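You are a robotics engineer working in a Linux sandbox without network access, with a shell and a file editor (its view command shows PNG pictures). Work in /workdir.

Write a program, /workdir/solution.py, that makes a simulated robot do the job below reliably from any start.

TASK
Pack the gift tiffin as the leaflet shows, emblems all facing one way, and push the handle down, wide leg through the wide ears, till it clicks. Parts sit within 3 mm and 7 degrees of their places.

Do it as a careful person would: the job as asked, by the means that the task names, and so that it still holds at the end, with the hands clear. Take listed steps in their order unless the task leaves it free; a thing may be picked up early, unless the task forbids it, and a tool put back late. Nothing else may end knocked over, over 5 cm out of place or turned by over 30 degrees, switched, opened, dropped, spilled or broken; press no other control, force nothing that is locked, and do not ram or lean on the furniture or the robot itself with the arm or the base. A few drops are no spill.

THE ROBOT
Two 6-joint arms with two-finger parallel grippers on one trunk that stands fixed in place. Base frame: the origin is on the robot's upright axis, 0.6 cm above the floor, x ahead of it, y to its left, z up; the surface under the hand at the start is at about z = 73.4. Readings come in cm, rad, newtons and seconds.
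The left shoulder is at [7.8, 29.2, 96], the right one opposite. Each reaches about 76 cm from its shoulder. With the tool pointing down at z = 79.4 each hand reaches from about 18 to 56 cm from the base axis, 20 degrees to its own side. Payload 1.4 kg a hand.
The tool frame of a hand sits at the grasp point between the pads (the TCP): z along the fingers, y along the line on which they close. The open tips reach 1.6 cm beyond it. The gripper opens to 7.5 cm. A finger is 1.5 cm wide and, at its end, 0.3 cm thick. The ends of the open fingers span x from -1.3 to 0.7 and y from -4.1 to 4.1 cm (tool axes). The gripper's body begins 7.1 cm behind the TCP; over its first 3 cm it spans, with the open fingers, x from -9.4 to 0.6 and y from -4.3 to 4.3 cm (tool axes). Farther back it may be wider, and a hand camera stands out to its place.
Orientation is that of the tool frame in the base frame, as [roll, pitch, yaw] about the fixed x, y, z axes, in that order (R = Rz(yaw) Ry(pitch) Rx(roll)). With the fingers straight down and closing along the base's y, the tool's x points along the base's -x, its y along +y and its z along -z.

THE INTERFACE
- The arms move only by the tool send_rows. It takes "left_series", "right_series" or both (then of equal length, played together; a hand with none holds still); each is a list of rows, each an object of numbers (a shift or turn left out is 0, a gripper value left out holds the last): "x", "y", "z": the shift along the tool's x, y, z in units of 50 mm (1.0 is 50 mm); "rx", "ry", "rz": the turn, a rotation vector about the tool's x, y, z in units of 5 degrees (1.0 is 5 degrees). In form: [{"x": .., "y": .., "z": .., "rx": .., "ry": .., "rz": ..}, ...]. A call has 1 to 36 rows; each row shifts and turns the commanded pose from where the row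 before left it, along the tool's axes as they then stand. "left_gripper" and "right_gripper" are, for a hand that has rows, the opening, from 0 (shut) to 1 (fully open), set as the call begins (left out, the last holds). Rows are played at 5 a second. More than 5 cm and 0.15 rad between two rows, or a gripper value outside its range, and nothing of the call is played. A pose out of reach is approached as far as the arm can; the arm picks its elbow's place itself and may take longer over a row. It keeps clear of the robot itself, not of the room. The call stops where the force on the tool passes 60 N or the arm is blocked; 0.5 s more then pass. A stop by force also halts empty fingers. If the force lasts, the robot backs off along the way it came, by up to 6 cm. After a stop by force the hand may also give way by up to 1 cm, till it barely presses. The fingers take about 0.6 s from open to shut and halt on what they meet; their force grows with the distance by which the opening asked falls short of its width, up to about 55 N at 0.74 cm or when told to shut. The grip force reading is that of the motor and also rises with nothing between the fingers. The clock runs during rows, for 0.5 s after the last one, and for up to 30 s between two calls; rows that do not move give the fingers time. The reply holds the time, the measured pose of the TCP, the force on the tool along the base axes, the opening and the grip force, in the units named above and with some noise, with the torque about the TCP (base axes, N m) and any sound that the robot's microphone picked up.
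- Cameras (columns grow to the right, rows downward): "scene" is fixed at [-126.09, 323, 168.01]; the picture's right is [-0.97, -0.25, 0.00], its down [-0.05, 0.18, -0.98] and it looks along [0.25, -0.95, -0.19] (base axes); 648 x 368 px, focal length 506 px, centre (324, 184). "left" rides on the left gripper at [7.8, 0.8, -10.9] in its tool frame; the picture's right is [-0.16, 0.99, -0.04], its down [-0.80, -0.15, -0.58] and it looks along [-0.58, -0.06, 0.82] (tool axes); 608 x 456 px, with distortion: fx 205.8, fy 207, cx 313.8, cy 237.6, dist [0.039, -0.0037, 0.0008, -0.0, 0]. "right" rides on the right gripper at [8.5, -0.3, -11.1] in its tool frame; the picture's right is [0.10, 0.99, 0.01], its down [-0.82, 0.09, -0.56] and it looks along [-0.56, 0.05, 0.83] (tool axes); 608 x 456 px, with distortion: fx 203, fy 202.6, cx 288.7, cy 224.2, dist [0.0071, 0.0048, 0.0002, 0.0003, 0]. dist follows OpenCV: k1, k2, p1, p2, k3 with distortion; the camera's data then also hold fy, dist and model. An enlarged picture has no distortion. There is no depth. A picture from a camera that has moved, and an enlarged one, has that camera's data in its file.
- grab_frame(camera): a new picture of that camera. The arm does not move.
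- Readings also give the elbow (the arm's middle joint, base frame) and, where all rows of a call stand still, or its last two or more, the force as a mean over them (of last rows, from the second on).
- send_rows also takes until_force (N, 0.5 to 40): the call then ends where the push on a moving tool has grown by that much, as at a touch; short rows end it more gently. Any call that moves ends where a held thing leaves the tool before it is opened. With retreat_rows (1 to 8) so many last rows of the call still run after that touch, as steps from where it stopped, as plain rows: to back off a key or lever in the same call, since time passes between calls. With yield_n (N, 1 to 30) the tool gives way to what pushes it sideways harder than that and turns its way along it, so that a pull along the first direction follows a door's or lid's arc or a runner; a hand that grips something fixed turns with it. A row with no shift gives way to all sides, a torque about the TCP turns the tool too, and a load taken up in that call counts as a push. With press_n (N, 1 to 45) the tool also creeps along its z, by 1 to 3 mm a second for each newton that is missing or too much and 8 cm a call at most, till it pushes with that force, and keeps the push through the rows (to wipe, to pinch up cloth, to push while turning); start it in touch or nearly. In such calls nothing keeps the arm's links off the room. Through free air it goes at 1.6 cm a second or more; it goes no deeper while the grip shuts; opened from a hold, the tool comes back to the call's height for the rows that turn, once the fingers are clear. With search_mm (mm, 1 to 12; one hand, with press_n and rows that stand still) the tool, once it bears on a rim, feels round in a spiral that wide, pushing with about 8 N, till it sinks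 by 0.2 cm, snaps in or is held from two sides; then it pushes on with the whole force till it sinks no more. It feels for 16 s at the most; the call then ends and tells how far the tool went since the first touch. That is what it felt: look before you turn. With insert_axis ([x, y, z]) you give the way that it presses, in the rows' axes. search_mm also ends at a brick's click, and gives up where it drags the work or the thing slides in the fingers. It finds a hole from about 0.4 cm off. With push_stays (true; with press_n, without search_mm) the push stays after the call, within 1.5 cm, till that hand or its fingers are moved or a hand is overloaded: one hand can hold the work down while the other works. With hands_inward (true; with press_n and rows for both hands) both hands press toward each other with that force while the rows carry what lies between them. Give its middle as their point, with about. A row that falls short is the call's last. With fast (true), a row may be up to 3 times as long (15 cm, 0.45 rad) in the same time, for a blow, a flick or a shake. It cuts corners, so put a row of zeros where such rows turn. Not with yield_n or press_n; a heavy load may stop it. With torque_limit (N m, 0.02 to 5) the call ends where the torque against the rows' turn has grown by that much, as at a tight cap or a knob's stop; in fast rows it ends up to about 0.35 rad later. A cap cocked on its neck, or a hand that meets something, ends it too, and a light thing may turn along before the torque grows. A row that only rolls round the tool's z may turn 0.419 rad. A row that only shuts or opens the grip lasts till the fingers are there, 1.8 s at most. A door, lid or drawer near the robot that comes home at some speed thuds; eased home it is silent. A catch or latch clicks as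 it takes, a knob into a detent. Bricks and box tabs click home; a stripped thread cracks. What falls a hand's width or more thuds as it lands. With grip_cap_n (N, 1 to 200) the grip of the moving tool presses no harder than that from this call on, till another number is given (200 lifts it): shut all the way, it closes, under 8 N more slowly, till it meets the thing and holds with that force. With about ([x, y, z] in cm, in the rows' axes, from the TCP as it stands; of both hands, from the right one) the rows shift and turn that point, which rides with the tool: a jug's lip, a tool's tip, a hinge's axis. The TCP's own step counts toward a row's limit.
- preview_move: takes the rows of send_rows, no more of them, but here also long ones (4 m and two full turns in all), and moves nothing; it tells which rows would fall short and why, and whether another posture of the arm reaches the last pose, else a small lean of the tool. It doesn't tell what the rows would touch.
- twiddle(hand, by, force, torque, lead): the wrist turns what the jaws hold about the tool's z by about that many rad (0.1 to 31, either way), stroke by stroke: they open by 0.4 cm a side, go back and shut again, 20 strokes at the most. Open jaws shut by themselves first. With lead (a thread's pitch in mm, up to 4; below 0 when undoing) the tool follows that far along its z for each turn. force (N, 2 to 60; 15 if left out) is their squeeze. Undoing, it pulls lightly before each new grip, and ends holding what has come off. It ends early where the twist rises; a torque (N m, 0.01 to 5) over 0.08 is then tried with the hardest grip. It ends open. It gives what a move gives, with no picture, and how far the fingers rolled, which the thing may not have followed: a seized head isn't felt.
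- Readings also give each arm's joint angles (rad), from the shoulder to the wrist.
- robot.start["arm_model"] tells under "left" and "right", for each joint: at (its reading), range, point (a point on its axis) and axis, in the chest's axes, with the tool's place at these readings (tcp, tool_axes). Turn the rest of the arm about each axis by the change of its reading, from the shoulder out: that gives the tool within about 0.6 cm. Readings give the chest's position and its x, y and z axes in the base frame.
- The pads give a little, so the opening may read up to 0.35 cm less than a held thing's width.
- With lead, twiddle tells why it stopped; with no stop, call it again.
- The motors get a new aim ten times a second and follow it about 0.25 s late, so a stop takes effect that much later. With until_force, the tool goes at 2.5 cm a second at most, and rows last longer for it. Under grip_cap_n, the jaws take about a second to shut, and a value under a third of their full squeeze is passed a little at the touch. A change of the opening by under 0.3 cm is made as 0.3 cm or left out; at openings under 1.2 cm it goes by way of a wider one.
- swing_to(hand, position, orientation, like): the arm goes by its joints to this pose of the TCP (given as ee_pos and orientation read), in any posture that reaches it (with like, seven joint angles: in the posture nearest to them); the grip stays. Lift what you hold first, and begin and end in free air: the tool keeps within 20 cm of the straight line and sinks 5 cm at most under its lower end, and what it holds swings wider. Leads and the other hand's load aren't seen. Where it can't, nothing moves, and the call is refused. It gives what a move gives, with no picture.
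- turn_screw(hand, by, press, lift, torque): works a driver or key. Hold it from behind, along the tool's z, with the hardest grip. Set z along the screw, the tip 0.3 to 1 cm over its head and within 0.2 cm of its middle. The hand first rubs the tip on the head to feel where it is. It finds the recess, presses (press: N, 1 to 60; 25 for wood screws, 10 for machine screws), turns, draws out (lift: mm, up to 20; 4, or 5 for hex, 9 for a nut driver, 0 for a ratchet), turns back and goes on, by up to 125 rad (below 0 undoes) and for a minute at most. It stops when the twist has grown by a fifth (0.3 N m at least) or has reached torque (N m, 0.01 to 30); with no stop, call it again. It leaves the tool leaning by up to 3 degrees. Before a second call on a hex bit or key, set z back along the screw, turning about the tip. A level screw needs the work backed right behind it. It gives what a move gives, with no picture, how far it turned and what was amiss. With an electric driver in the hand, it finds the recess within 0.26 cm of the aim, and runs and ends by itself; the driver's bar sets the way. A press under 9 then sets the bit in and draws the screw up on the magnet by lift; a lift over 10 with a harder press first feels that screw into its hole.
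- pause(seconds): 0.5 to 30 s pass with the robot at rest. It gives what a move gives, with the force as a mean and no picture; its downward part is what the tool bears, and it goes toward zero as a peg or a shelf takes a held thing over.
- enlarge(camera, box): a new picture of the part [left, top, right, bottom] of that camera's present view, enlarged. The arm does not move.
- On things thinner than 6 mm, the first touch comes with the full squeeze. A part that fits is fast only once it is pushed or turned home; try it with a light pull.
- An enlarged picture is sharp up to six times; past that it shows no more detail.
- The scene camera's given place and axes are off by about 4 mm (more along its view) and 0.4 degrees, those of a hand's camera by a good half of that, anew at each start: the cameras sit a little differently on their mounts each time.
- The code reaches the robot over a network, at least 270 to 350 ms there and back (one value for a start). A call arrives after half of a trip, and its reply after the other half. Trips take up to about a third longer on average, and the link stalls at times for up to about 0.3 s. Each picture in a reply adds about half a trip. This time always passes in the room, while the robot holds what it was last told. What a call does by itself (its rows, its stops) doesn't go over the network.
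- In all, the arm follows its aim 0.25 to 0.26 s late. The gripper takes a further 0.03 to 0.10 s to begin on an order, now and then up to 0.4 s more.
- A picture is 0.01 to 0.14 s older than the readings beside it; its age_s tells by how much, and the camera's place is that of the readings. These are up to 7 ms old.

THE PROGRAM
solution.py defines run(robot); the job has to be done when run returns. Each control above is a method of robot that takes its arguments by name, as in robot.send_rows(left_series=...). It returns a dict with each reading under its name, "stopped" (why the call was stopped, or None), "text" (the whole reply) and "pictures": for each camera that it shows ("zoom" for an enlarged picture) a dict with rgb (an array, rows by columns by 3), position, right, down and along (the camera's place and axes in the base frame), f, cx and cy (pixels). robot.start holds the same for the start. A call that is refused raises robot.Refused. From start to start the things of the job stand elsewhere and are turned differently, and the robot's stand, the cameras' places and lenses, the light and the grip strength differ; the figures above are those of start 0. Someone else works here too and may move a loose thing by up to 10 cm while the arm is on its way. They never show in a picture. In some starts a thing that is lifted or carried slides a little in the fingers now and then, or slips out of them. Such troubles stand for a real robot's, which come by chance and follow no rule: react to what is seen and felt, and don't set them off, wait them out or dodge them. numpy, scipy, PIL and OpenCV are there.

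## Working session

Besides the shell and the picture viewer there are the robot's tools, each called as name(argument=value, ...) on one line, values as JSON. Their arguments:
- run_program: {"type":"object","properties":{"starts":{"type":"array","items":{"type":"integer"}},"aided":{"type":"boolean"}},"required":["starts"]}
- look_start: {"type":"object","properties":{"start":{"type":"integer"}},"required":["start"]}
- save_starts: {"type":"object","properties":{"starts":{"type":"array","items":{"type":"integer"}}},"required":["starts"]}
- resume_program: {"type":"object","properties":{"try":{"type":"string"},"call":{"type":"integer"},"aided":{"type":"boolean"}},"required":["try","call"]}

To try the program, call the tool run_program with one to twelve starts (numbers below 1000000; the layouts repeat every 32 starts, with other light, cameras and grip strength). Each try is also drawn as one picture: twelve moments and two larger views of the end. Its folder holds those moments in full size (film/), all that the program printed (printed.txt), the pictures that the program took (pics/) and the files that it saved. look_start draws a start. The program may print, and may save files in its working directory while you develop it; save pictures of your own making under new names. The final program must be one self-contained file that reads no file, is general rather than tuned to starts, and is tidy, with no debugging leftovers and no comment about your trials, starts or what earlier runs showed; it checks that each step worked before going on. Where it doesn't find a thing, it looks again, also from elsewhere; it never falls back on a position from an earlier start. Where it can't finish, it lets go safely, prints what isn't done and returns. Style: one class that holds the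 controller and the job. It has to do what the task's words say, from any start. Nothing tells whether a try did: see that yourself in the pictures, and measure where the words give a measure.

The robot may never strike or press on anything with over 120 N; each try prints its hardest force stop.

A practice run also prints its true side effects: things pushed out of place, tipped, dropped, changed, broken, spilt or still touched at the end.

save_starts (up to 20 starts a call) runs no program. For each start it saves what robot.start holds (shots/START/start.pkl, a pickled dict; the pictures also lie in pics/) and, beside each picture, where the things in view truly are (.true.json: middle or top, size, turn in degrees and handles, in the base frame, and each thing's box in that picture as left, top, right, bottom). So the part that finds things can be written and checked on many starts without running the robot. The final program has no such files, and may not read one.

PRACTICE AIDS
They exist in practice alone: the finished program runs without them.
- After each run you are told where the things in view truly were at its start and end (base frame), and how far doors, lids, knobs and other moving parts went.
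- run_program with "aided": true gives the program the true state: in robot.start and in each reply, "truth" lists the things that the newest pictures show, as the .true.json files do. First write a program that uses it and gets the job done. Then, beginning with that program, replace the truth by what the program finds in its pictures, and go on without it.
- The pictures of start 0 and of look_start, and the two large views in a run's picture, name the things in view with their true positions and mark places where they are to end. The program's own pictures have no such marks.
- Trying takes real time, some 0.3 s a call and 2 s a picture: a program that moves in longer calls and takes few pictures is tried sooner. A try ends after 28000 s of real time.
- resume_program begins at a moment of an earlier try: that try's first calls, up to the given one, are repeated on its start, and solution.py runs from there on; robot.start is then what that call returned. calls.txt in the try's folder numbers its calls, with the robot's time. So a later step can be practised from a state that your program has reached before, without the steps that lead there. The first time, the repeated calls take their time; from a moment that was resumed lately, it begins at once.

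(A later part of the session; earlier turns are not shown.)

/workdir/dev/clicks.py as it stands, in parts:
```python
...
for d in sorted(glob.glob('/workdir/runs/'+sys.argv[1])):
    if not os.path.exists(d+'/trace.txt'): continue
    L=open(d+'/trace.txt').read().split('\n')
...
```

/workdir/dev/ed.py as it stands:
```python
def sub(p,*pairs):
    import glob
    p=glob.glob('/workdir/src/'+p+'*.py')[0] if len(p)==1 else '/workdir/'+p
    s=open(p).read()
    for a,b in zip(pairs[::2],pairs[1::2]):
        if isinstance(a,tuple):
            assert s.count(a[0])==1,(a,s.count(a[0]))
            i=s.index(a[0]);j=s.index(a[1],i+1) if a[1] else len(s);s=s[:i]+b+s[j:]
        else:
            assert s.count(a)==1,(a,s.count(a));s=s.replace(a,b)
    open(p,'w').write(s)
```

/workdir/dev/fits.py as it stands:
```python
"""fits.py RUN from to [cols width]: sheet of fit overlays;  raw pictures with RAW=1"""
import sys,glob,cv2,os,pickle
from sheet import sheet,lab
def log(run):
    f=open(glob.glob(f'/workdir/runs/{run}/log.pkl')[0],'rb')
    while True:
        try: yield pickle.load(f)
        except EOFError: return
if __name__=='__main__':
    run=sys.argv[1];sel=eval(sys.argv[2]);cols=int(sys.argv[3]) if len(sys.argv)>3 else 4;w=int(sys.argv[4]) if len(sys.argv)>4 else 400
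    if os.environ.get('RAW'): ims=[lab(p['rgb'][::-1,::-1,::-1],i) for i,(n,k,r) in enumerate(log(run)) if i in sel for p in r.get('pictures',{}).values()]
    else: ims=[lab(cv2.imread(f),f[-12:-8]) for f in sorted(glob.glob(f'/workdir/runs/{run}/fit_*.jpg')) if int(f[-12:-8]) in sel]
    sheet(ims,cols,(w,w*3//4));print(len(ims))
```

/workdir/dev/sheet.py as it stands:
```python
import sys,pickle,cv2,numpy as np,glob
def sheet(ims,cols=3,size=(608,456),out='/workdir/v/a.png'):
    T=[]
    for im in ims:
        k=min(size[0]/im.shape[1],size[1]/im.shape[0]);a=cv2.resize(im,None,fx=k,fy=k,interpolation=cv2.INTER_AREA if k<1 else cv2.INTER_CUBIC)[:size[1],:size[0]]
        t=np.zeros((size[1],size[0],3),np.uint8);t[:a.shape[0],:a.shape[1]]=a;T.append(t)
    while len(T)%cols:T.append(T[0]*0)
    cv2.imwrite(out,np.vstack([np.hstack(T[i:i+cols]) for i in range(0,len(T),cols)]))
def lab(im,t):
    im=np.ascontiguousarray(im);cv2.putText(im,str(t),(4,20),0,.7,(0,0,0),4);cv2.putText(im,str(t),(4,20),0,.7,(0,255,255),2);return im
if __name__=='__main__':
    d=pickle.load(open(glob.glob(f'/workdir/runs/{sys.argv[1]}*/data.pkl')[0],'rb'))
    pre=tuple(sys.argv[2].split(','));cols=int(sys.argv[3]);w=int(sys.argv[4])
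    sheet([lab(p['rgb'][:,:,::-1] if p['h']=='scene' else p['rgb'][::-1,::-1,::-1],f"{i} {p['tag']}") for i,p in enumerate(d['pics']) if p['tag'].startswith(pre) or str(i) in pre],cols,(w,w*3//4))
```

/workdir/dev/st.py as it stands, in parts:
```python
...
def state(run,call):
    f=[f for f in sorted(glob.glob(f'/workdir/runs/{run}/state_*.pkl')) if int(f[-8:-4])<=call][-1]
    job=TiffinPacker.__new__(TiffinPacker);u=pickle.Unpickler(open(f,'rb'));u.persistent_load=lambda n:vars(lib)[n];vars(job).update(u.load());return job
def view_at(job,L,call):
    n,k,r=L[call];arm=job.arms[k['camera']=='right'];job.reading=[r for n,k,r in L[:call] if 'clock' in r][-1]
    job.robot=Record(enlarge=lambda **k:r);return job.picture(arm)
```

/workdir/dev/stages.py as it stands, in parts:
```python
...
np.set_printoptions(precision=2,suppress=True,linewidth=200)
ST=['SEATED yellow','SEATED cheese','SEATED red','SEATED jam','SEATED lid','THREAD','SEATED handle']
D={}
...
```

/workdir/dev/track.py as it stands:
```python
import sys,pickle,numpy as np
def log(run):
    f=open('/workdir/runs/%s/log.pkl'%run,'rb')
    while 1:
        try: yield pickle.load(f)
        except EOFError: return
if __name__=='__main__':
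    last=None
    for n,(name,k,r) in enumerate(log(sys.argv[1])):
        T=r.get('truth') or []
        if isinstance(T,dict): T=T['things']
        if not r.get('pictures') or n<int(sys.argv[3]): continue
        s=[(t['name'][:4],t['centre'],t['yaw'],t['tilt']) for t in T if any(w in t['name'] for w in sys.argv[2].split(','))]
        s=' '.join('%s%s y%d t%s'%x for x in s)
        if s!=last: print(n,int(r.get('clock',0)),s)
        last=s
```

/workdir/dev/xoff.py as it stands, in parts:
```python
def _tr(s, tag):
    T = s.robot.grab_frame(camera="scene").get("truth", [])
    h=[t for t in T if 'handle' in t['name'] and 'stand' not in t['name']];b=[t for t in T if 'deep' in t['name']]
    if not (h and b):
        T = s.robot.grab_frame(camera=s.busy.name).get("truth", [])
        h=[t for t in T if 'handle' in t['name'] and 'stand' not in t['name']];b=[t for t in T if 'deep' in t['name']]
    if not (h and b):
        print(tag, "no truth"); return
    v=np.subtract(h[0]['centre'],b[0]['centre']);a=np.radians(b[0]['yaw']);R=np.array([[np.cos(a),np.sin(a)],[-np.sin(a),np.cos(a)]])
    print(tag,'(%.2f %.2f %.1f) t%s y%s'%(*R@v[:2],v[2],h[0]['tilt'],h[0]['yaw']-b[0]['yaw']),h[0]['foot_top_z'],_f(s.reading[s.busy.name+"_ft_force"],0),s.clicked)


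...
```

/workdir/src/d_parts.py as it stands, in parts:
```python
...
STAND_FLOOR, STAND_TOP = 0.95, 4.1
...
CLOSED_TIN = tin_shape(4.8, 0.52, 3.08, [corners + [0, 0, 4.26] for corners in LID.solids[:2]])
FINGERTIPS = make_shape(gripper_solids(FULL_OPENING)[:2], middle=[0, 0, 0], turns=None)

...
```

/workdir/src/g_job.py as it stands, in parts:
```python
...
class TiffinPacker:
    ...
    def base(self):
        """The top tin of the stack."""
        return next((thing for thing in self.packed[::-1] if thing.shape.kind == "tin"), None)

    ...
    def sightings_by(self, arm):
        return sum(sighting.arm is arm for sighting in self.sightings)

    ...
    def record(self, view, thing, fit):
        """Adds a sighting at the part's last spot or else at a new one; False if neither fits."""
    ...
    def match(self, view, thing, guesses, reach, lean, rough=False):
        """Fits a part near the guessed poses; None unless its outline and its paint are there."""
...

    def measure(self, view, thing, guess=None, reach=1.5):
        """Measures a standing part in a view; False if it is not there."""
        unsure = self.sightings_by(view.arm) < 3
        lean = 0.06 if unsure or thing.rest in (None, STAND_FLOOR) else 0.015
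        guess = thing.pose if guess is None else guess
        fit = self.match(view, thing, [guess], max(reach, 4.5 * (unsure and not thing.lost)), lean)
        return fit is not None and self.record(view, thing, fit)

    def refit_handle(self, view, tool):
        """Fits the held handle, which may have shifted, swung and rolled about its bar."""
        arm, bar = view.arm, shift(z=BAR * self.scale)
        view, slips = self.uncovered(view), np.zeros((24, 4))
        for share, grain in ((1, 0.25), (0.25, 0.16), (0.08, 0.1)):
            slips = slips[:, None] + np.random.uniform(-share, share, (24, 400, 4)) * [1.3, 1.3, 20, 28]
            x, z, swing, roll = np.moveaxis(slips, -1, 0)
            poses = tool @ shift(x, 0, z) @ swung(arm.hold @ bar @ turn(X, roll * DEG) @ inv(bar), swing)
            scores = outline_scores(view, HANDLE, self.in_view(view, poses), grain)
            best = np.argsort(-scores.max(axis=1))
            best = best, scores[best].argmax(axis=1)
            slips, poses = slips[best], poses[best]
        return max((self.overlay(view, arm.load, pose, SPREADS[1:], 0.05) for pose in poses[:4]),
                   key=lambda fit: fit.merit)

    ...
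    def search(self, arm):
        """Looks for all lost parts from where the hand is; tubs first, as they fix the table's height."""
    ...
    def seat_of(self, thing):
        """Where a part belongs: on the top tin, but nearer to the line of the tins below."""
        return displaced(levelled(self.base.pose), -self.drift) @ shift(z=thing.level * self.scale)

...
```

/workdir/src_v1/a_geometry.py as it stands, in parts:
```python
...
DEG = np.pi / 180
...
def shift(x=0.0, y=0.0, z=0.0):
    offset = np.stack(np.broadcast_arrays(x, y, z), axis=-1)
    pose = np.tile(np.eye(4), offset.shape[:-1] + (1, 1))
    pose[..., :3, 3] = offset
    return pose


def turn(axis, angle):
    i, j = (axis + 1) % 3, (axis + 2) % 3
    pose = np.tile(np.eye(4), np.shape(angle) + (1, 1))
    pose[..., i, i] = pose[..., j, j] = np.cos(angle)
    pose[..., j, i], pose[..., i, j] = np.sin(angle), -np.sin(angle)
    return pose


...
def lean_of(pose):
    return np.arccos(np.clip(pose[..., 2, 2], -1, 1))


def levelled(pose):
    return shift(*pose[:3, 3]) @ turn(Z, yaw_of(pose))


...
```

View /workdir/v/b.png

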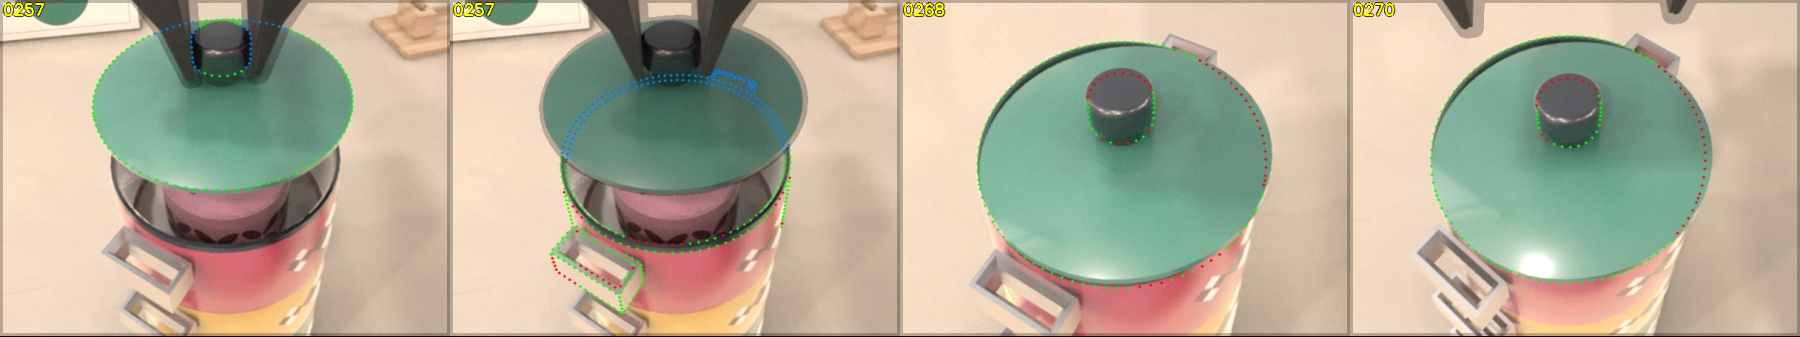

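View /workdir/v/a.png

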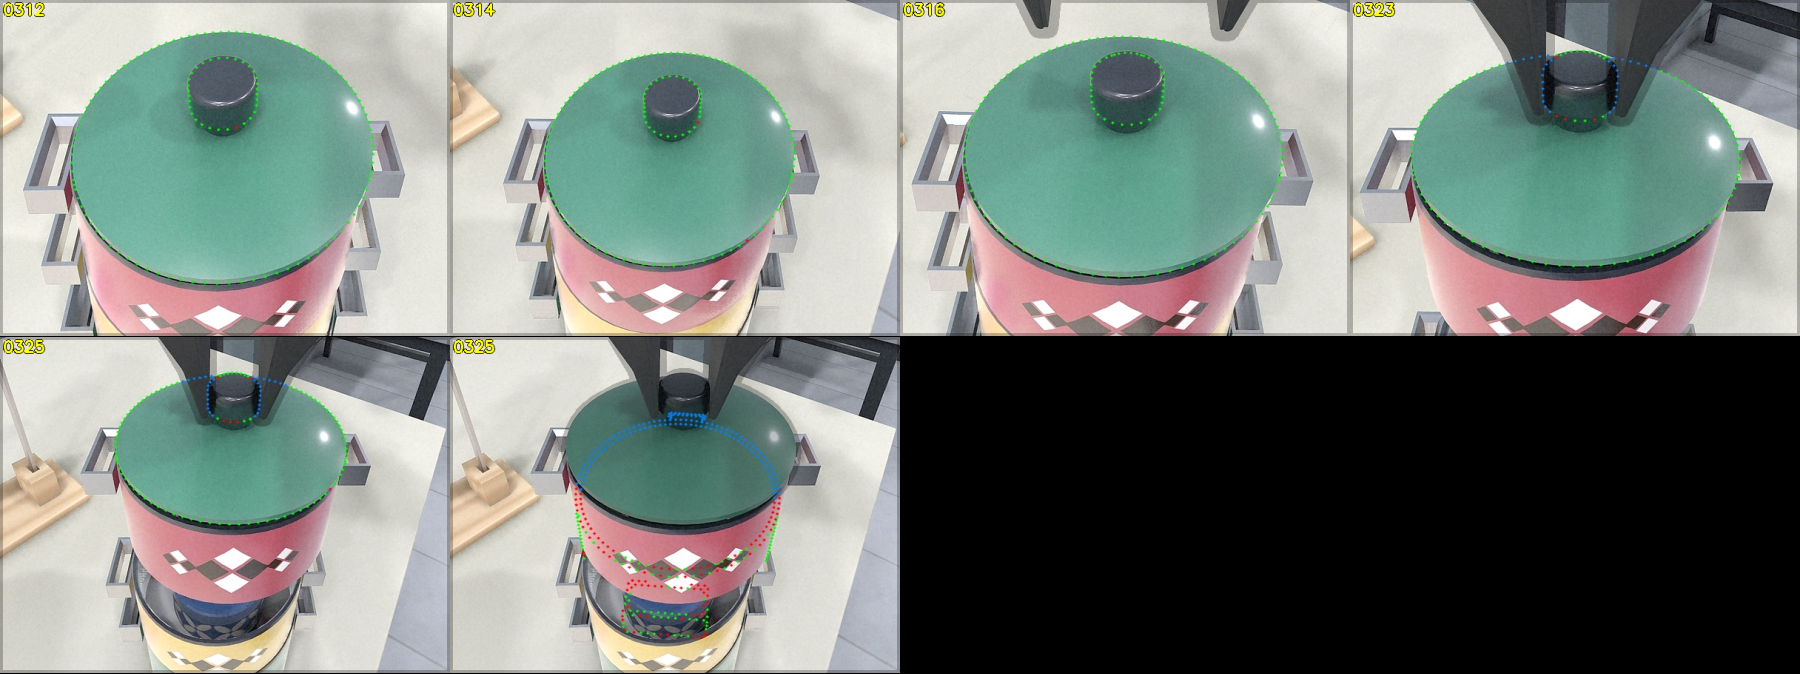

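```bash
cd /workdir/dev; cat > lids.py <<'E'
from track import *
import glob,os,re
for d in sorted(glob.glob('/workdir/runs/'+sys.argv[1])):
    run=os.path.basename(d)
    if not os.path.exists(d+'/log.pkl'): continue
    out=[];last=None
    for n,(name,k,r) in enumerate(log(run)):
        T=r.get('truth') or []
        if isinstance(T,dict): T=T['things']
        if 'heard' in r.get('text',''): out.append(re.findall('heard: (\w+)',r['text'])[0])
        if not r.get('pictures'): continue
        g=lambda w:[t for t in T if w in t['name']]
        if g('lid') and g('red'):
            a,b=g('lid')[0],g('red')[0];v=np.subtract(a['centre'],b['centre']);s=b['size'][2]/4.8 if 0 else (b['foot_top_z'][1]-b['foot_top_z'][0])/4.8
            if np.hypot(*v[:2])<1 and v[2]<4.4:
                s='(%.1f %.1f %.1f t%d)'%(*v,a['tilt'])
                if s!=last: out.append(s)
                last=s
    L=open(d+'/trace.txt').read().split('\n')
    k=[k for k,l in enumerate(L) if 'SEATED lid' in l]
    if not k: continue
    k=k[0];j=max(j for j in range(k) if 'LET_GO' in L[j])
    print(run[:3],run[9:],re.findall(r's\d\.\d+',L[k-1])[0],re.sub(r' \S+ \S+ \S+\] z\S+',']',L[j-1].split('. ')[1]).split(' w')[0],re.findall(r'sup \S+',L[k-1])[0],re.sub(r'yaw \S+ ','',L[k].split('lid')[1].split('TRUE')[0]),*out[:2],*out[2:][-2:])
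E
python3 lids.py "03[5-7]*"; python3 lids.py "041*"
```

```text
035 32 s0.991 [-0.02 -0.01 -0.00] F [-1 0 2] sup 0.98  [0.02 0.01 0.35] lean 0.5  (-0.1 -0.1 3.6 t0) (0.0 0.0 3.3 t0) snap
035 33 s0.977 [0.01 -0.05 -0.05] F [1 -1 3] sup 0.94  [-0.03 0.08 0.20] lean 0.8  (-0.1 -0.1 3.4 t0) (-0.1 -0.1 3.3 t0) (0.0 0.0 3.3 t0) snap
035 34 s0.985 [-0.11 0.04 -0.07] F [0 1 2] sup 0.96  [0.03 -0.02 -0.01] lean 0.6  (0.0 0.0 3.3 t0) (0.0 0.1 3.3 t0) (0.1 0.1 3.3 t0) snap
035 35 s0.958 [0.01 -0.04 -0.02] F [-2 1 -0] sup 0.97  [-0.04 -0.01 0.01] lean 0.5  (0.0 0.0 3.2 t0) (-0.1 0.0 3.2 t0) snap
035 36 s0.955 [0.03 0.01 -0.03] F [-0 0 2] sup 0.96  [-0.01 0.05 0.12] lean 1.5  (-0.1 -0.1 3.3 t1) (0.0 0.0 3.2 t0) snap
035 37 s0.990 [-0.03 -0.05 -0.02] F [-2 0 0] sup 0.90  [-0.09 -0.03 0.11] lean 0.7  (-0.1 0.1 3.4 t1) (-0.1 0.1 3.3 t0) (0.0 0.1 3.3 t0) snap
035 38 s1.038 [0.07 -0.11 0.13] F [4 -6 3] sup 0.95  [-0.25 -0.03 0.13] lean 0.7  (-0.1 0.0 3.5 t1) (-0.1 0.0 3.4 t0) snap
035 39 s1.038 [-0.09 -0.10 -0.01] F [-1 1 1] sup 0.96  [0.04 0.02 0.13] lean 0.9  (0.0 -0.1 3.5 t0) (-0.1 0.0 3.5 t0) snap
035 40 s0.990 [0.04 -0.04 -0.01] F [-2 1 2] sup 0.97  [-0.04 0.00 0.21] lean 0.5  (-0.1 0.0 3.4 t0) (-0.1 0.0 3.3 t0) snap
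035 41 s0.989 [0.00 -0.08 0.00] F [-1 -1 2] sup 0.99  [0.04 -0.06 0.17] lean 0.8  (-0.1 0.0 3.5 t1) (-0.1 0.0 3.3 t0) (0.0 0.0 3.3 t0) snap
035 42 s1.003 [-0.01 -0.07 0.02] F [1 -0 2] sup 1.00  [0.06 0.09 0.06] lean 1.5  (-0.1 -0.1 3.4 t1) (0.0 0.0 3.3 t0) snap
035 43 s0.966 [0.04 0.01 -0.27] F [2 -3 2] sup 0.98  [-0.06 -0.11 0.19] lean 0.1  (0.0 0.0 3.3 t1) (0.0 0.0 3.2 t0) (0.0 -0.1 3.2 t0) snap
036 44 s1.002 [-0.12 0.03 -0.12] F [-0 -0 2] sup 0.93  [-0.01 -0.10 0.02] lean 0.5  (0.0 0.0 3.3 t0) (0.1 0.0 3.4 t0) snap
036 45 s0.977 [0.04 0.01 -0.03] F [-1 1 2] sup 0.95  [-0.01 0.16 0.24] lean 0.2  (-0.1 0.0 3.5 t1) (0.0 0.0 3.3 t0) snap
036 46 s1.002 [-0.09 0.04 0.00] F [-2 2 -0] sup 0.95  [0.00 -0.10 -0.02] lean 0.9  (0.0 0.0 3.4 t0) (0.0 0.0 3.3 t0) (0.0 -0.1 3.3 t0) snap
036 47 s0.980 [-0.00 -0.03 -0.01] F [0 -0 2] sup 0.94  [-0.02 0.06 0.22] lean 1.5  (0.0 0.0 3.4 t2) (0.0 0.0 3.3 t0) snap
036 49 s1.005 [0.01 -0.02 0.01] F [-0 -1 0] sup 0.93  [-0.07 -0.01 -0.03] lean 0.5  (0.0 0.1 3.4 t0) snap
036 51 s0.962 [-0.02 -0.06 0.01] F [0 -1 2] sup 0.93  [-0.01 0.01 0.19] lean 0.8  (0.1 0.0 3.4 t0) (0.0 0.0 3.2 t0) snap
036 53 s0.978 [0.05 -0.06 0.01] F [-0 -1 2] sup 0.92  [-0.11 -0.10 0.12] lean 0.3  (0.0 0.1 3.3 t1) (-0.1 0.0 3.3 t0) (0.0 0.0 3.3 t0) snap
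036 54 s1.020 [0.05 0.04 -0.07] F [1 -0 2] sup 0.95  [-0.10 -0.06 0.05] lean 0.4  (0.0 0.0 3.5 t0) (-0.1 0.0 3.5 t0) (0.0 0.0 3.5 t0) snap
036 56 s0.979 [-0.04 0.03 -0.12] F [-0 -0 2] sup 0.91  [0.04 -0.00 0.33] lean 0.3  (0.0 -0.1 3.4 t1) (0.0 0.0 3.2 t0) snap
036 62 s1.036 [-0.05 -0.10 0.06] F [-0 -1 1] sup 0.97  [-0.01 0.01 0.01] lean 0.5  (0.0 0.1 3.4 t0) snap
037 48 s0.995 [-0.01 0.00 -0.06] F [0 1 1] sup 0.99  [0.05 0.00 0.08] lean 0.5  (0.1 0.1 3.4 t0) snap
037 50 s0.991 [-0.08 -0.04 -0.15] F [-2 2 2] sup 0.98  [0.02 -0.07 0.13] lean 1.3  (0.1 -0.1 3.4 t2) (0.1 -0.1 3.3 t0) snap
037 52 s0.997 [0.06 -0.06 0.03] F [0 -2 4] sup 0.94  [-0.18 0.00 0.36] lean 0.4  (0.0 0.1 3.7 t0) (0.0 0.0 3.4 t0) (0.0 0.0 3.4 t0) snap
037 55 s1.038 [-0.02 0.03 -0.11] F [0 -0 2] sup 0.97  [-0.09 -0.11 0.10] lean 0.5  (0.0 0.0 3.5 t0) (-0.1 0.1 3.5 t0) snap
037 57 s0.994 [-0.10 0.01 -0.12] F [-0 1 2] sup 0.96  [0.06 0.14 0.24] lean 1.5  (0.1 0.0 3.5 t1) (0.0 0.0 3.3 t0) snap
037 58 s1.036 [-0.01 -0.00 -0.05] F [0 0 2] sup 0.94  [-0.03 -0.13 0.02] lean 0.6  (-0.1 -0.1 3.5 t0) (-0.1 -0.2 3.5 t0) snap
037 59 s0.975 [0.01 -0.04 0.05] F [0 -1 2] sup 0.97  [0.14 0.00 0.06] lean 0.2  (0.0 0.1 3.3 t0) (0.1 0.1 3.3 t0) (0.1 0.0 3.3 t0) snap
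037 60 s0.973 [0.10 0.02 0.07] F [-0 0 2] sup 0.95  [-0.08 0.04 0.35] lean 0.2  (-0.1 0.0 3.6 t1) (0.0 0.0 3.3 t0) snap
037 61 s1.006 [0.06 0.05 -0.05] F [2 2 1] sup 0.94  [-0.08 -0.02 0.05] lean 0.6  (0.0 -0.1 3.3 t0) snap
037 63 s0.998 [0.08 0.00 -0.02] F [-1 0 3] sup 0.95  [-0.07 0.06 0.23] lean 1.2  (-0.1 0.0 3.6 t1) (0.0 0.0 3.4 t0) snap
041 64 s0.990 [-0.07 0.06 -0.09] F [0 -1 2] sup 0.99  [0.02 -0.05 0.05] lean 0.7  (0.0 0.0 3.3 t0) (0.1 0.0 3.3 t0) snap (0.0 0.0 3.3 t0)
041 65 s0.979 [-0.03 0.02 -0.04] F [-0 -1 2] sup 0.92  [-0.02 -0.05 0.15] lean 1.8  (0.0 -0.1 3.4 t1) (0.0 0.0 3.3 t0) (-0.1 0.0 3.3 t0) (0.0 0.0 3.3 t0)
041 66 s0.989 [-0.01 0.05 -0.07] F [1 0 2] sup 0.95  [-0.05 0.02 0.26] lean 2.6  (-0.1 -0.1 3.5 t2) (0.1 0.0 3.5 t2) (0.0 0.0 3.3 t0) (0.0 0.0 3.3 t1)
041 67 s0.960 [0.00 -0.05 -0.19] F [2 -2 2] sup 0.97  [-0.09 -0.02 0.04] lean 0.5  (-0.1 0.0 3.2 t0) (-0.1 0.1 3.2 t0) (0.0 0.0 3.2 t0) snap
041 68 s0.954 [0.38 0.06 -0.14] F [3 1 7] sup 0.66  [-0.17 -0.01 -0.02] lean 1.3  (-0.3 -0.2 3.4 t6) (-0.2 -0.2 3.4 t6) (-0.2 -0.2 3.4 t6) (-0.2 -0.1 3.4 t4)
041 69 s0.989 [-0.02 0.02 -0.03] F [0 -0 2] sup 0.93  [0.01 -0.05 0.15] lean 0.4  (-0.1 -0.1 3.4 t1) (-0.1 -0.1 3.3 t0) (-0.1 0.0 3.3 t0) snap
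041 70 s1.039 [0.07 -0.01 0.01] F [5 -4 1] sup 0.94  [-0.09 0.02 0.12] lean 1.2  (-0.1 0.0 3.4 t0) (0.0 0.0 3.4 t0) snap
041 71 s1.038 [-0.05 0.06 -0.01] F [-0 0 2] sup 0.95  [-0.06 -0.18 0.12] lean 0.4  (-0.1 -0.1 3.5 t0) (-0.1 0.0 3.5 t0) (0.0 -0.2 3.5 t1) (0.0 0.0 3.5 t0)/workdir/dev/lids.py:10: SyntaxWarning: invalid escape sequence '\w'
  if 'heard' in r.get('text',''): out.append(re.findall('heard: (\w+)',r['text'])[0])
/workdir/dev/lids.py:10: SyntaxWarning: invalid escape sequence '\w'
  if 'heard' in r.get('text',''): out.append(re.findall('heard: (\w+)',r['text'])[0])
```

```bash
cd /workdir; cat src/e_vision.py; cat dev/st.py
```

```text
# ---------------------------------------------------------------- Pictures

# How far from an outline edges are sought, in cm, round after round.
SPREADS = (0.2, 0.14, 0.1, 0.07, 0.05, 0.04, 0.04)


def make_view(picture):
    """A picture as brightness and two colour differences.

    `clear` marks what is not known to be covered, and `unsure` what may be covered all the same.
    """
    rgb = np.asarray(picture["rgb"], np.float32)
    red, green, blue = cv2.split(np.sqrt(rgb / max(float(np.percentile(rgb, 80)), 40.0) + 0.03))
    image = cv2.merge([(red + green + blue) / 3, red - green, (red + green) / 2 - blue])
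    return Record(rgb=rgb, image=cv2.GaussianBlur(image, (0, 0), 0.8), focal=picture["f"],
                  centre=np.array([picture["cx"], picture["cy"]]) - 0.5,
                  clear=np.pad(np.ones(np.subtract(rgb.shape[:2], 8), np.uint8), 4),
                  unsure=np.zeros(rgb.shape[:2], np.uint8))


def camera_of(picture):
    axes = Rotation.from_matrix(np.c_[picture["right"], picture["down"], picture["along"]])
    return from_vector([*picture["position"], *axes.as_rotvec()])


def project(view, points):
    return points[..., :2] / np.maximum(points[..., 2:], 0.5) * view.focal + view.centre


def pixels_at(image, pixels):
    column, row = np.moveaxis(np.rint(pixels).astype(int), -1, 0)
    return image[row.clip(0, image.shape[0] - 1), column.clip(0, image.shape[1] - 1)]


def area_of(view, solids, margin):
    """The pixels that convex solids, given in the camera's frame, cover with a margin in cm."""
    area = np.zeros_like(view.clear)
    for corners in solids:
        if (corners[:, 2] > 1).any():
            hull = cv2.convexHull(project(view, corners).astype(np.int32))
            width = int(2 * abs(margin) * view.focal / max(corners[:, 2].mean(), 8)) + 1
            cv2.fillConvexPoly(area, hull, 1)
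            cv2.polylines(area, [hull], True, int(margin > 0), width)
    return area


def hidden_by(planes, points, eye):
    near = points @ planes[:, :3].T + planes[:, 3] - 0.04
    far = planes[:, :3] @ eye + planes[:, 3] - 0.04
    share = near / np.where(near == far, 1e-9, near - far)
    enter = np.where(near > 0, np.where(far > 0, 2, share), 0).max(axis=1)
    leave = np.where((near <= 0) & (far > 0), share, 1).min(axis=1)
    return enter < leave


def outline(view, shape, pose, above):
    """The edges that a shape shows above a height of its own, and where they lie in the view."""
    eye = inv(pose)[:3, 3]
    facing = np.einsum("nij,nj->ni", shape.faces, unit(eye - shape.points))
    contour = facing.prod(axis=1) < 0
    crease = (facing.min(axis=1) > 0.15) & (shape.faces.prod(axis=1).sum(axis=1) < 0.3)
    below = shape.rim[1] - 0.3 if shape.rim else np.inf
    heights = shape.points[:, 2]
    keep = np.flatnonzero((contour | crease) & (heights > above) & (heights < below))
    for index, planes in enumerate(shape.planes):
        others = keep[shape.solid[keep] != index]
        keep = np.setdiff1d(keep, others[hidden_by(planes, shape.points[others], eye)])
    points, tangents, solid = shape.points[keep], shape.tangents[keep], shape.solid[keep]
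    weight = np.where(contour[keep], 1.0, 0.5)
    if shape.rim:
        ring = lathe([shape.rim], 96)
        along = unit(np.cross([0, 0, 1], ring))
        across = unit(np.cross(along, eye - ring))
        across *= np.c_[0.095 * norm(across[:, :2], axis=1) + 0.08 * abs(across[:, 2])]
        points = np.r_[points, ring + across, ring - across]
        tangents = np.r_[tangents, along, -along]
        solid, weight = np.r_[solid, [-1] * 192], np.r_[weight, [1.0] * 192]
    seen = apply(pose, points)
    pixels = project(view, seen)
    along = unit(project(view, apply(pose, points + 0.01 * tangents)) - pixels)
    return Record(points=points, seen=seen, pixels=pixels, along=along, solid=solid,
                  across=along[:, ::-1] * [-1, 1], dark=solid < 0,
                  weight=weight * norm(np.cross(tangents, unit(eye - points)), axis=1))


def edge_field(image, faint=0.02):
    """For each pixel, the doubled direction of its edge and the direction of rising brightness."""
    image = cv2.GaussianBlur(image, (0, 0), 0.7)
    gx, gy = cv2.Sobel(image, -1, 1, 0) / 8, cv2.Sobel(image, -1, 0, 1) / 8
    xx, yy, xy = (gx * gx).sum(axis=2), (gy * gy).sum(axis=2), (gx * gy).sum(axis=2)
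    energy = xx + yy + faint**2
    return np.dstack([(xx - yy) / energy, 2 * xy / energy,
                      gx[..., 0] / np.sqrt(energy), gy[..., 0] / np.sqrt(energy)])


def edge_pattern(across, dark):
    """What edge_field() holds on an edge with the given normal, or on the side of a dark band."""
    x, y = across.T
    return np.where(np.c_[dark], np.c_[0 * across, across], np.c_[x*x - y*y, 2*x*y, 0 * across])


def coarse_field(view, cell, faint):
    """The edge field of the view's clear part, with cells of so many pixels."""
    image, clear = [cv2.resize(layer, None, fx=1 / cell, fy=1 / cell, interpolation=cv2.INTER_AREA)
                    for layer in (view.image, view.clear)]
    return edge_field(image, faint) * clear[..., None]


def outline_scores(view, shape, poses, grain):
    """For many similar poses, how well the outline lies on edges, seen at a grain in cm."""
    edges = outline(view, shape, poses.reshape(-1, 4, 4)[0], -1)
    cell = max(1.0, grain * view.focal / edges.seen[:, 2].mean())
    cells = (project(view, apply(poses, edges.points[::2])) + 0.5) / cell - 0.5
    pattern = edge_pattern(edges.across, edges.dark) * np.c_[edges.weight]
    return np.einsum("...ek,ek", pixels_at(coarse_field(view, cell, 0.007), cells), pattern[::2])


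def slide_outline(view, shape, poses, reach, above):
    """Each pose slid across the view to where its outline fits best; the best ones first."""
    depths = apply(poses, shape.middle)[:, 0, 2]
    cell = max(1.0, 0.11 * view.focal / depths.mean())
    span = int(reach * view.focal / depths.mean() / cell) + 1
    field = np.pad(coarse_field(view, cell, 0.02), [[2 * span], [2 * span], [0]])
    found = []
    for pose, depth in zip(poses, depths):
        edges = outline(view, shape, pose, above)
        cells = np.rint((edges.pixels + 0.5) / cell - 0.5).astype(int) + span
        pattern = np.float32(edge_pattern(edges.across, edges.dark) * np.c_[edges.weight])
        inside = ((cells >= 0) & (cells + 2 * span < field.shape[1::-1])).all(axis=1)
        score = np.zeros((2 * span + 1, 2 * span + 1), np.float32)
        for (x, y), wanted in zip(cells[inside], pattern[inside]):
            score += field[y:y + 2 * span + 1, x:x + 2 * span + 1] @ wanted
        offset = np.subtract(cv2.minMaxLoc(score)[3], span) * cell * depth / view.focal
        found.append((score.max() / edges.weight.sum(), shift(*offset) @ pose))
    return [pose for _, pose in sorted(found, key=lambda entry: -entry[0])]


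def nearest_edges(view, edges, spread):
    """For each point of an outline, the pixels across it to a picture edge, and how sure it is."""
    steps = np.arange(-int(2.5 * spread) - 4, int(2.5 * spread) + 5.0)
    line = edges.pixels[:, None] + edges.across[:, None] * steps[:, None]
    profile = np.mean([cv2.remap(view.image, np.float32(line + side * edges.along[:, None]), None,
                                 cv2.INTER_LINEAR, borderMode=cv2.BORDER_REPLICATE)
                       for side in (-3, -1.5, 0, 1.5, 3)], axis=0)
    slope = gaussian_filter1d(profile, 1.0, axis=1, order=1, mode="nearest")
    size = norm(slope, axis=2)
    before, here, after = size[:, :-2], size[:, 1:-1], size[:, 2:]
    peak = (here > before) & (here >= after) & (here > 0.006)
    peak &= ~np.c_[edges.dark] | (slope[:, 1:-1, 0] > 0)
    merit = peak * here / (here + 0.03) * np.exp(-0.5 * (steps[1:-1] / spread)**2)
    best = np.arange(len(merit)), merit.argmax(axis=1)
    before, here, after, peak = before[best], here[best], after[best], peak[best]
    fraction = 0.5 * (before - after) / np.minimum(before - 2 * here + after, -1e-9)
    return steps[1:-1][best[1]] + peak * fraction, peak * here / (here + 0.015)


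def snap_outline(view, shape, pose, above, doubt, spreads=SPREADS):
    """Draws an outline onto the picture's edges; doubt is how far it may turn about each axis."""
    first = pose
    for spread in spreads:
        edges = outline(view, shape, pose, above)
        zoom = view.focal / np.maximum(edges.seen[:, 2], 3)
        width = max(1.5, spread * zoom.mean())
        offset, sure = nearest_edges(view, edges, width)
        shown = edges.weight * pixels_at(view.clear, edges.pixels)
        rays = (edges.pixels - view.centre) / view.focal
        normals = np.c_[edges.across, -(edges.across * rays).sum(axis=1)]
        miss = offset / zoom / norm(normals, axis=1).clip(1)
        normals = unit(normals) @ pose[:3, :3]
        slopes = np.c_[normals, np.cross(edges.points, normals)]
        spring = np.r_[[0.02] * 3, (2.5 * spread / np.array(doubt))**2]
        back, step = difference(inv(pose) @ first, np.eye(4)), np.zeros(6)
        for _ in range(5):
            weight = sure * shown / (1 + ((miss - slopes @ step) * 2 * zoom / width)**2)**2
            information = slopes.T @ (slopes * weight[:, None])
            step = np.linalg.solve(information + np.diag(spring),
                                   slopes.T @ (weight * miss) + spring * back)
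        pose = pose @ from_vector(step)
    close = np.exp(-((miss - slopes @ step) / np.maximum(0.06, 1.4 / zoom))**4)
    met = shown * close * (sure > 0)
    shown = np.where(pixels_at(view.unsure, edges.pixels), met, shown)
    return Record(pose=pose, information=information / 0.12**2, merit=(met - 0.45 * shown).sum(),
                  support=met.sum() / max(shown.sum(), 1), shown=shown.sum() / edges.weight.sum())


def fit_shape(view, shape, guesses, reach, lean, above, halves=(0,)):
    """The best fit of a shape within reach of any guessed pose, leaning about that far from it.

    A shape with a wide and a narrow end is also tried turned, near each of the given angles; the
    result's `rival` is then the worst of those fits. With no angle, the fit is only a rough one.
    """
    def nearer(pose, distances):
        return shift(*np.outer(unit(apply(pose, shape.middle)[0]), distances)) @ pose

    def best(poses):
        doubt = lean, lean, 0.001 if shape.turns is None else 0.1
        return max((snap_outline(view, shape, pose, above, doubt) for pose in poses),
                   key=lambda fit: fit.merit)

    stride = 0.015 * norm(apply(guesses[0], shape.middle))
    count = int(np.clip(reach / stride / 2, 1, 3))
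    distances = 2 * stride * np.arange(-count, count + 1)
    poses = np.concatenate([nearer(pose, distances) for pose in guesses])
    pose = slide_outline(view, shape, poses, reach, above)[0]
    poses = slide_outline(view, shape, nearer(pose, stride * np.arange(-2, 3)), 0.5, above)
    if not halves:
        return best(poses[:1])
    fit = best([best([*poses[:3], guesses[0]]).pose])
    if shape.turns is not None:
        poses = slide_outline(view, shape, fit.pose @ turn(Z, shape.turns), 0, above)[:3]
        fits = sorted((best(np.array([fit.pose, *poses]) @ turn(Z, half)) for half in halves),
                      key=lambda fit: fit.merit)
        return Record(**vars(fits[-1]), rival=fits[0])
    return fit


def paint_of(view, shape, pose):
    """The median colour of a shape's painted surface, or None where too little of it shows."""
    pixels = project(view, apply(pose, shape.paint))
    facing = (unit(inv(pose)[:3, 3] - shape.paint) * shape.facing).sum(axis=1)
    shown = (facing > max(0.1, 0.6 * facing.max())) & (pixels_at(view.clear, pixels) > 0)
    return np.median(pixels_at(view.rgb, pixels[shown]), axis=0) if shown.sum() > 7 else None


def tint_of(rgb, table):
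    """Red over green, green over blue and half the brightness, as logarithms against the table."""
    logs = np.log((rgb + 5) / (table + 5))
    return logs @ np.array([[1, 0, 1 / 6], [-1, 1, 1 / 6], [0, -1, 1 / 6]])


def likeness(tint, paint):
    """From 0 to 1, how well a tint agrees with a paint that may be paler or deeper."""
    share = tint[..., :2] @ paint[:2] / norm(paint[:2])**2
    off = norm(tint - share.clip(0.5, 1.6)[..., None] * paint, axis=-1)
    return (4 * share - 0.8).clip(0, 1) * np.exp(-0.5 * (off / 0.25)**2)


def ring_scores(image, clear, radius):
    """For each pixel, the share of a circle round it that has edges along it."""
    y, x = np.mgrid[-int(radius) - 4:int(radius) + 5, -int(radius) - 4:int(radius) + 5]
    band = np.exp(-0.5 * (np.hypot(x, y) - radius)**2 / 1.1**2)
    field, twice = edge_field(image) * clear[..., None], 2 * np.arctan2(y, x)
    return sum(cv2.filter2D(field[..., k], -1, band * wave(twice) / band.sum())
               for k, wave in enumerate((np.cos, np.sin)))


from lib import *
from fits import log
import lib
def state(run,call):
    f=[f for f in sorted(glob.glob(f'/workdir/runs/{run}/state_*.pkl')) if int(f[-8:-4])<=call][-1]
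    job=TiffinPacker.__new__(TiffinPacker);u=pickle.Unpickler(open(f,'rb'));u.persistent_load=lambda n:vars(lib)[n];vars(job).update(u.load());return job
def view_at(job,L,call):
    n,k,r=L[call];arm=job.arms[k['camera']=='right'];job.reading=[r for n,k,r in L[:call] if 'clock' in r][-1]
    job.robot=Record(enlarge=lambda **k:r);return job.picture(arm)
```

```bash
cd /workdir/dev; cat lib.py | head -20; cat > /tmp/e.py <<'E'
from ed import sub
sub('g', ('    def measure(self, view, thing, guess=None', '    def refit_handle'), '''    def measure(self, view, thing, guess=None, reach=1.5):
        """Measures a standing part in a view; False if it is not there."""
        unsure = self.sightings_by(view.arm) < 3
        lean = 0.06 if unsure or thing.rest in (None, STAND_FLOOR) else 0.015
        reach = max(reach, 4.5 * (unsure and not thing.lost))
        guesses = [thing.pose if guess is None else guess]
        if thing.rest is None and thing.shape.kind in ("tin", "lid"):
            guesses += list(levelled(guesses[0]) @ COCKED)
        fits = [self.match(view, thing, [guess], reach, lean) for guess in guesses]
        fit = max(filter(None, fits), key=lambda fit: fit.support + 0.04 * (fit is fits[0]), default=None)
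        return fit is not None and self.record(view, thing, fit)

''')
sub('d', '''FINGERTIPS = ''', '''COCKED = np.array([turn(Z, angle) @ shift(0.35, 0, 0.15) @ turn(Y, -6 * DEG) @ turn(Z, -angle)
                   for angle in np.arange(6) * 60 * DEG])  # a foot that rests on the rim below
FINGERTIPS = ''')
E
PYTHONPATH=. python3 /tmp/e.py; cat > cock.py <<'E'
from st import *
import re,os,sys,time
for d in sorted(glob.glob('/workdir/runs/'+sys.argv[1])):
    run=os.path.basename(d);T=open(d+'/trace.txt').read().split('\n');L=list(log(run))
    for k,l in enumerate(T):
        m=re.search(r'SEATED (lid|red tin|yellow tin)',l)
        if m and ' see ' in T[k-1]:
            c=int(l.split()[0]);job=state(run,c);thing=[t for t in job.things if t.name==m[1]][0]
            view=view_at(job,L,c);job.sightings.pop();thing.spot=None;job.spots[-1].rest=job.base.rest+thing.level;job.spots.pop()
            if any(s.spot>=len(job.spots) for s in job.sightings): continue
            thing.pose=job.seat_of(thing);t=time.time();ok=job.measure(view,thing)
            print(run[:3],run[9:],m[1][:3],ok,'z %.2f lean %.1f'%((thing.pose-job.seat_of(thing))[2,3],lean_of(thing.pose)/DEG),'was',re.findall(r'\S+\] yaw \S+ lean \S+',l)[0].replace('] yaw',''),l.split()[-1],'%.0fs'%(time.time()-t),end=' | ')
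    print()
E
export OMP_NUM_THREADS=1; python3 cock.py "041*" 2>&1 | cut -c1-230 > /tmp/a.txt & python3 cock.py "037*" 2>&1 | cut -c1-230; wait; cat /tmp/a.txt
```

```text
import glob
for f in sorted(glob.glob('/workdir/src/*.py')): exec(compile(open(f).read(),f,'exec'))
import pickle,json,time,sys
from sheet import sheet,lab
np.set_printoptions(precision=3,suppress=True,linewidth=170)
def cam_of(p):
    C=shift(*p['position']);C[:3,:3]=Rotation.from_matrix(np.c_[p['right'],p['down'],p['along']]).as_matrix();return C
def undist(p,k=1):
    K=np.array([[p['f'],0,p['cx']-.5],[0,p['fy'],p['cy']-.5],[0,0,1]]);K2=np.array([[p['f']*k,0,p['cx']*k-.5],[0,p['f']*k,p['cy']*k-.5],[0,0,1]])
    m=cv2.initUndistortRectifyMap(K,np.array(p['dist'],float),None,K2,(608*k,456*k),cv2.CV_32FC1)
    return {**p,'rgb':cv2.remap(p['rgb'],*m,cv2.INTER_CUBIC),'f':p['f']*k,'cx':p['cx']*k,'cy':p['cy']*k}
def draw(v,shape,M,above=-9,k=1,im=None,flip=True):
    if im is None:
        im=(255*(v.rgb[:,:,::-1]/max(np.percentile(v.rgb,99),100)).clip(0,1)**.7*(.75+.25*v.clear[...,None])).astype(np.uint8)
        im=cv2.resize(im,None,fx=k,fy=k,interpolation=cv2.INTER_CUBIC)
    e=outline(v,shape,M,above);z=v.focal/e.seen[:,2];o,s=nearest_edges(v,e,max(1.5,.04*z.mean()))
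    for u,g,c in zip(e.pixels,(s>0)&(abs(o)<np.maximum(.06*z,1.4)),pixels_at(v.clear,e.pixels)):
        cv2.circle(im,tuple(np.rint(((u+.5)*k-.5)*16).astype(int).clip(-1e6,1e6).astype(int)),int(20*k**.5),(255,128,0) if not c else (0,255,0) if g else (0,0,255),-1,cv2.LINE_AA,4)
    return im[::-1,::-1] if flip else im
def rp(r,h):
037 48 yel False z -6.92 lean 0.0 was 0.00 0.1 lean 0.1 t0 0s | 037 48 red False z -4.24 lean 0.0 was 0.03 -0.6 lean 0.2 t0 0s | 037 48 lid True z 0.08 lean 0.5 was 0.08 -19.7 lean 0.5 t0 1s | 
037 50 yel False z -6.91 lean 0.0 was 0.17 -0.4 lean 0.7 t0 0s | 037 50 red False z -4.23 lean 0.0 was 0.04 0.4 lean 0.6 t0 0s | 037 50 lid True z 0.13 lean 1.3 was 0.13 -10.1 lean 1.3 t2 1s | 
037 52 yel False z -6.92 lean 0.0 was 0.10 0.1 lean 0.6 t0 0s | 037 52 red False z -4.24 lean 0.0 was 0.08 -0.5 lean 1.0 t0 0s | 037 52 lid True z 0.36 lean 0.4 was 0.36 30.3 lean 0.4 t0 1s | 
037 55 yel False z -7.21 lean 0.0 was 0.17 -0.4 lean 0.6 t0 0s | 037 55 red False z -4.42 lean 0.0 was 0.14 -0.3 lean 0.4 t0 0s | 037 55 lid True z 0.10 lean 0.5 was 0.10 0.3 lean 0.5 t0 1s | 
037 57 yel False z -6.93 lean 0.0 was 0.04 0.1 lean 0.7 t0 0s | 037 57 red False z -4.24 lean 0.0 was 0.06 -0.2 lean 0.3 t0 0s | 037 57 lid True z 0.24 lean 1.5 was 0.24 110.1 lean 1.5 t1 1s | 
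037 58 yel False z -7.24 lean 0.0 was -0.10 0.1 lean 0.3 t0 0s | 037 58 red False z -4.42 lean 0.0 was -0.00 0.1 lean 0.6 t0 0s | 037 58 lid True z 0.02 lean 0.6 was 0.02 39.9 lean 0.6 t0 1s | 
037 59 yel False z -6.78 lean 0.0 was 0.12 -0.4 lean 1.1 t0 0s | 037 59 red False z -4.15 lean 0.0 was 0.28 0.3 lean 1.4 t0 0s | 037 59 lid True z 0.06 lean 0.2 was 0.06 40.0 lean 0.2 t0 1s | 
037 60 yel False z -6.78 lean 0.0 was -0.03 -0.3 lean 0.1 t0 0s | 037 60 red False z -4.15 lean 0.0 was -0.05 0.1 lean 0.1 t0 0s | 037 60 lid True z 0.35 lean 0.2 was 0.35 0.1 lean 0.2 t1 1s | 
037 61 yel False z -7.01 lean 0.0 was 0.08 0.7 lean 0.7 t0 0s | 037 61 red False z -4.29 lean 0.0 was -0.06 -0.2 lean 0.2 t0 0s | 037 61 lid True z 0.05 lean 0.6 was 0.05 9.9 lean 0.6 t0 1s | 
037 63 yel False z -6.95 lean 0.0 was -0.05 0.1 lean 0.7 t0 0s | 037 63 red False z -4.25 lean 0.0 was 0.02 0.1 lean 0.3 t0 0s | 037 63 lid True z 0.23 lean 1.2 was 0.23 99.9 lean 1.2 t1 1s | 
041 64 yel False z -6.87 lean 0.0 was 0.04 0.1 lean 0.7 t0 0s | 041 64 red False z -4.21 lean 0.0 was 0.00 -0.4 lean 0.6 t0 0s | 041 64 lid True z 0.05 lean 0.7 was 0.05 0.2 lean 0.7 t0 1s | 
041 65 yel False z -6.80 lean 0.0 was 0.03 0.0 lean 0.8 t0 0s | 041 65 red False z -4.16 lean 0.0 was -0.03 0.6 lean 0.3 t0 0s | 041 65 lid True z 0.15 lean 1.8 was 0.15 -10.4 lean 1.8 t1 1s | 
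041 66 yel False z -6.88 lean 0.0 was 0.03 -0.4 lean 1.1 t0 0s | 041 66 red False z -4.21 lean 0.0 was 0.01 0.8 lean 0.5 t0 0s | 041 66 lid True z 0.26 lean 2.6 was 0.26 59.7 lean 2.6 t2 1s | 
041 67 yel False z -6.66 lean 0.0 was 0.03 0.2 lean 0.3 t0 0s | 041 67 red False z -4.08 lean 0.0 was 0.05 -0.3 lean 1.0 t0 0s | 041 67 lid True z 0.04 lean 0.5 was 0.04 -69.9 lean 0.5 t0 1s | 
041 68 yel False z -6.65 lean 0.0 was -0.07 -0.2 lean 0.1 t0 0s | 041 68 red False z -4.07 lean 0.0 was -0.03 1.1 lean 0.4 t0 0s | 041 68 lid True z 0.26 lean 6.2 was -0.02 -40.6 lean 1.3 t6 1s | 
041 69 yel False z -6.89 lean 0.0 was -0.11 -0.3 lean 0.6 t0 0s | 041 69 red False z -4.22 lean 0.0 was -0.03 0.1 lean 0.7 t0 0s | 041 69 lid True z 0.15 lean 0.4 was 0.15 -29.9 lean 0.4 t1 1s | 
041 70 yel False z -7.22 lean 0.0 was 0.23 1.2 lean 1.5 t0 0s | 041 70 red False z -4.42 lean 0.0 was 0.18 -0.8 lean 0.9 t0 0s | 041 70 lid True z 0.12 lean 1.2 was 0.12 30.1 lean 1.2 t0 1s | 
041 71 yel False z -7.22 lean 0.0 was 0.05 0.1 lean 1.0 t0 0s | 041 71 red False z -4.42 lean 0.0 was 0.15 -0.0 lean 0.3 t0 0s | 041 71 lid True z 0.12 lean 0.4 was 0.12 -60.0 lean 0.4 t0 1s | 
```

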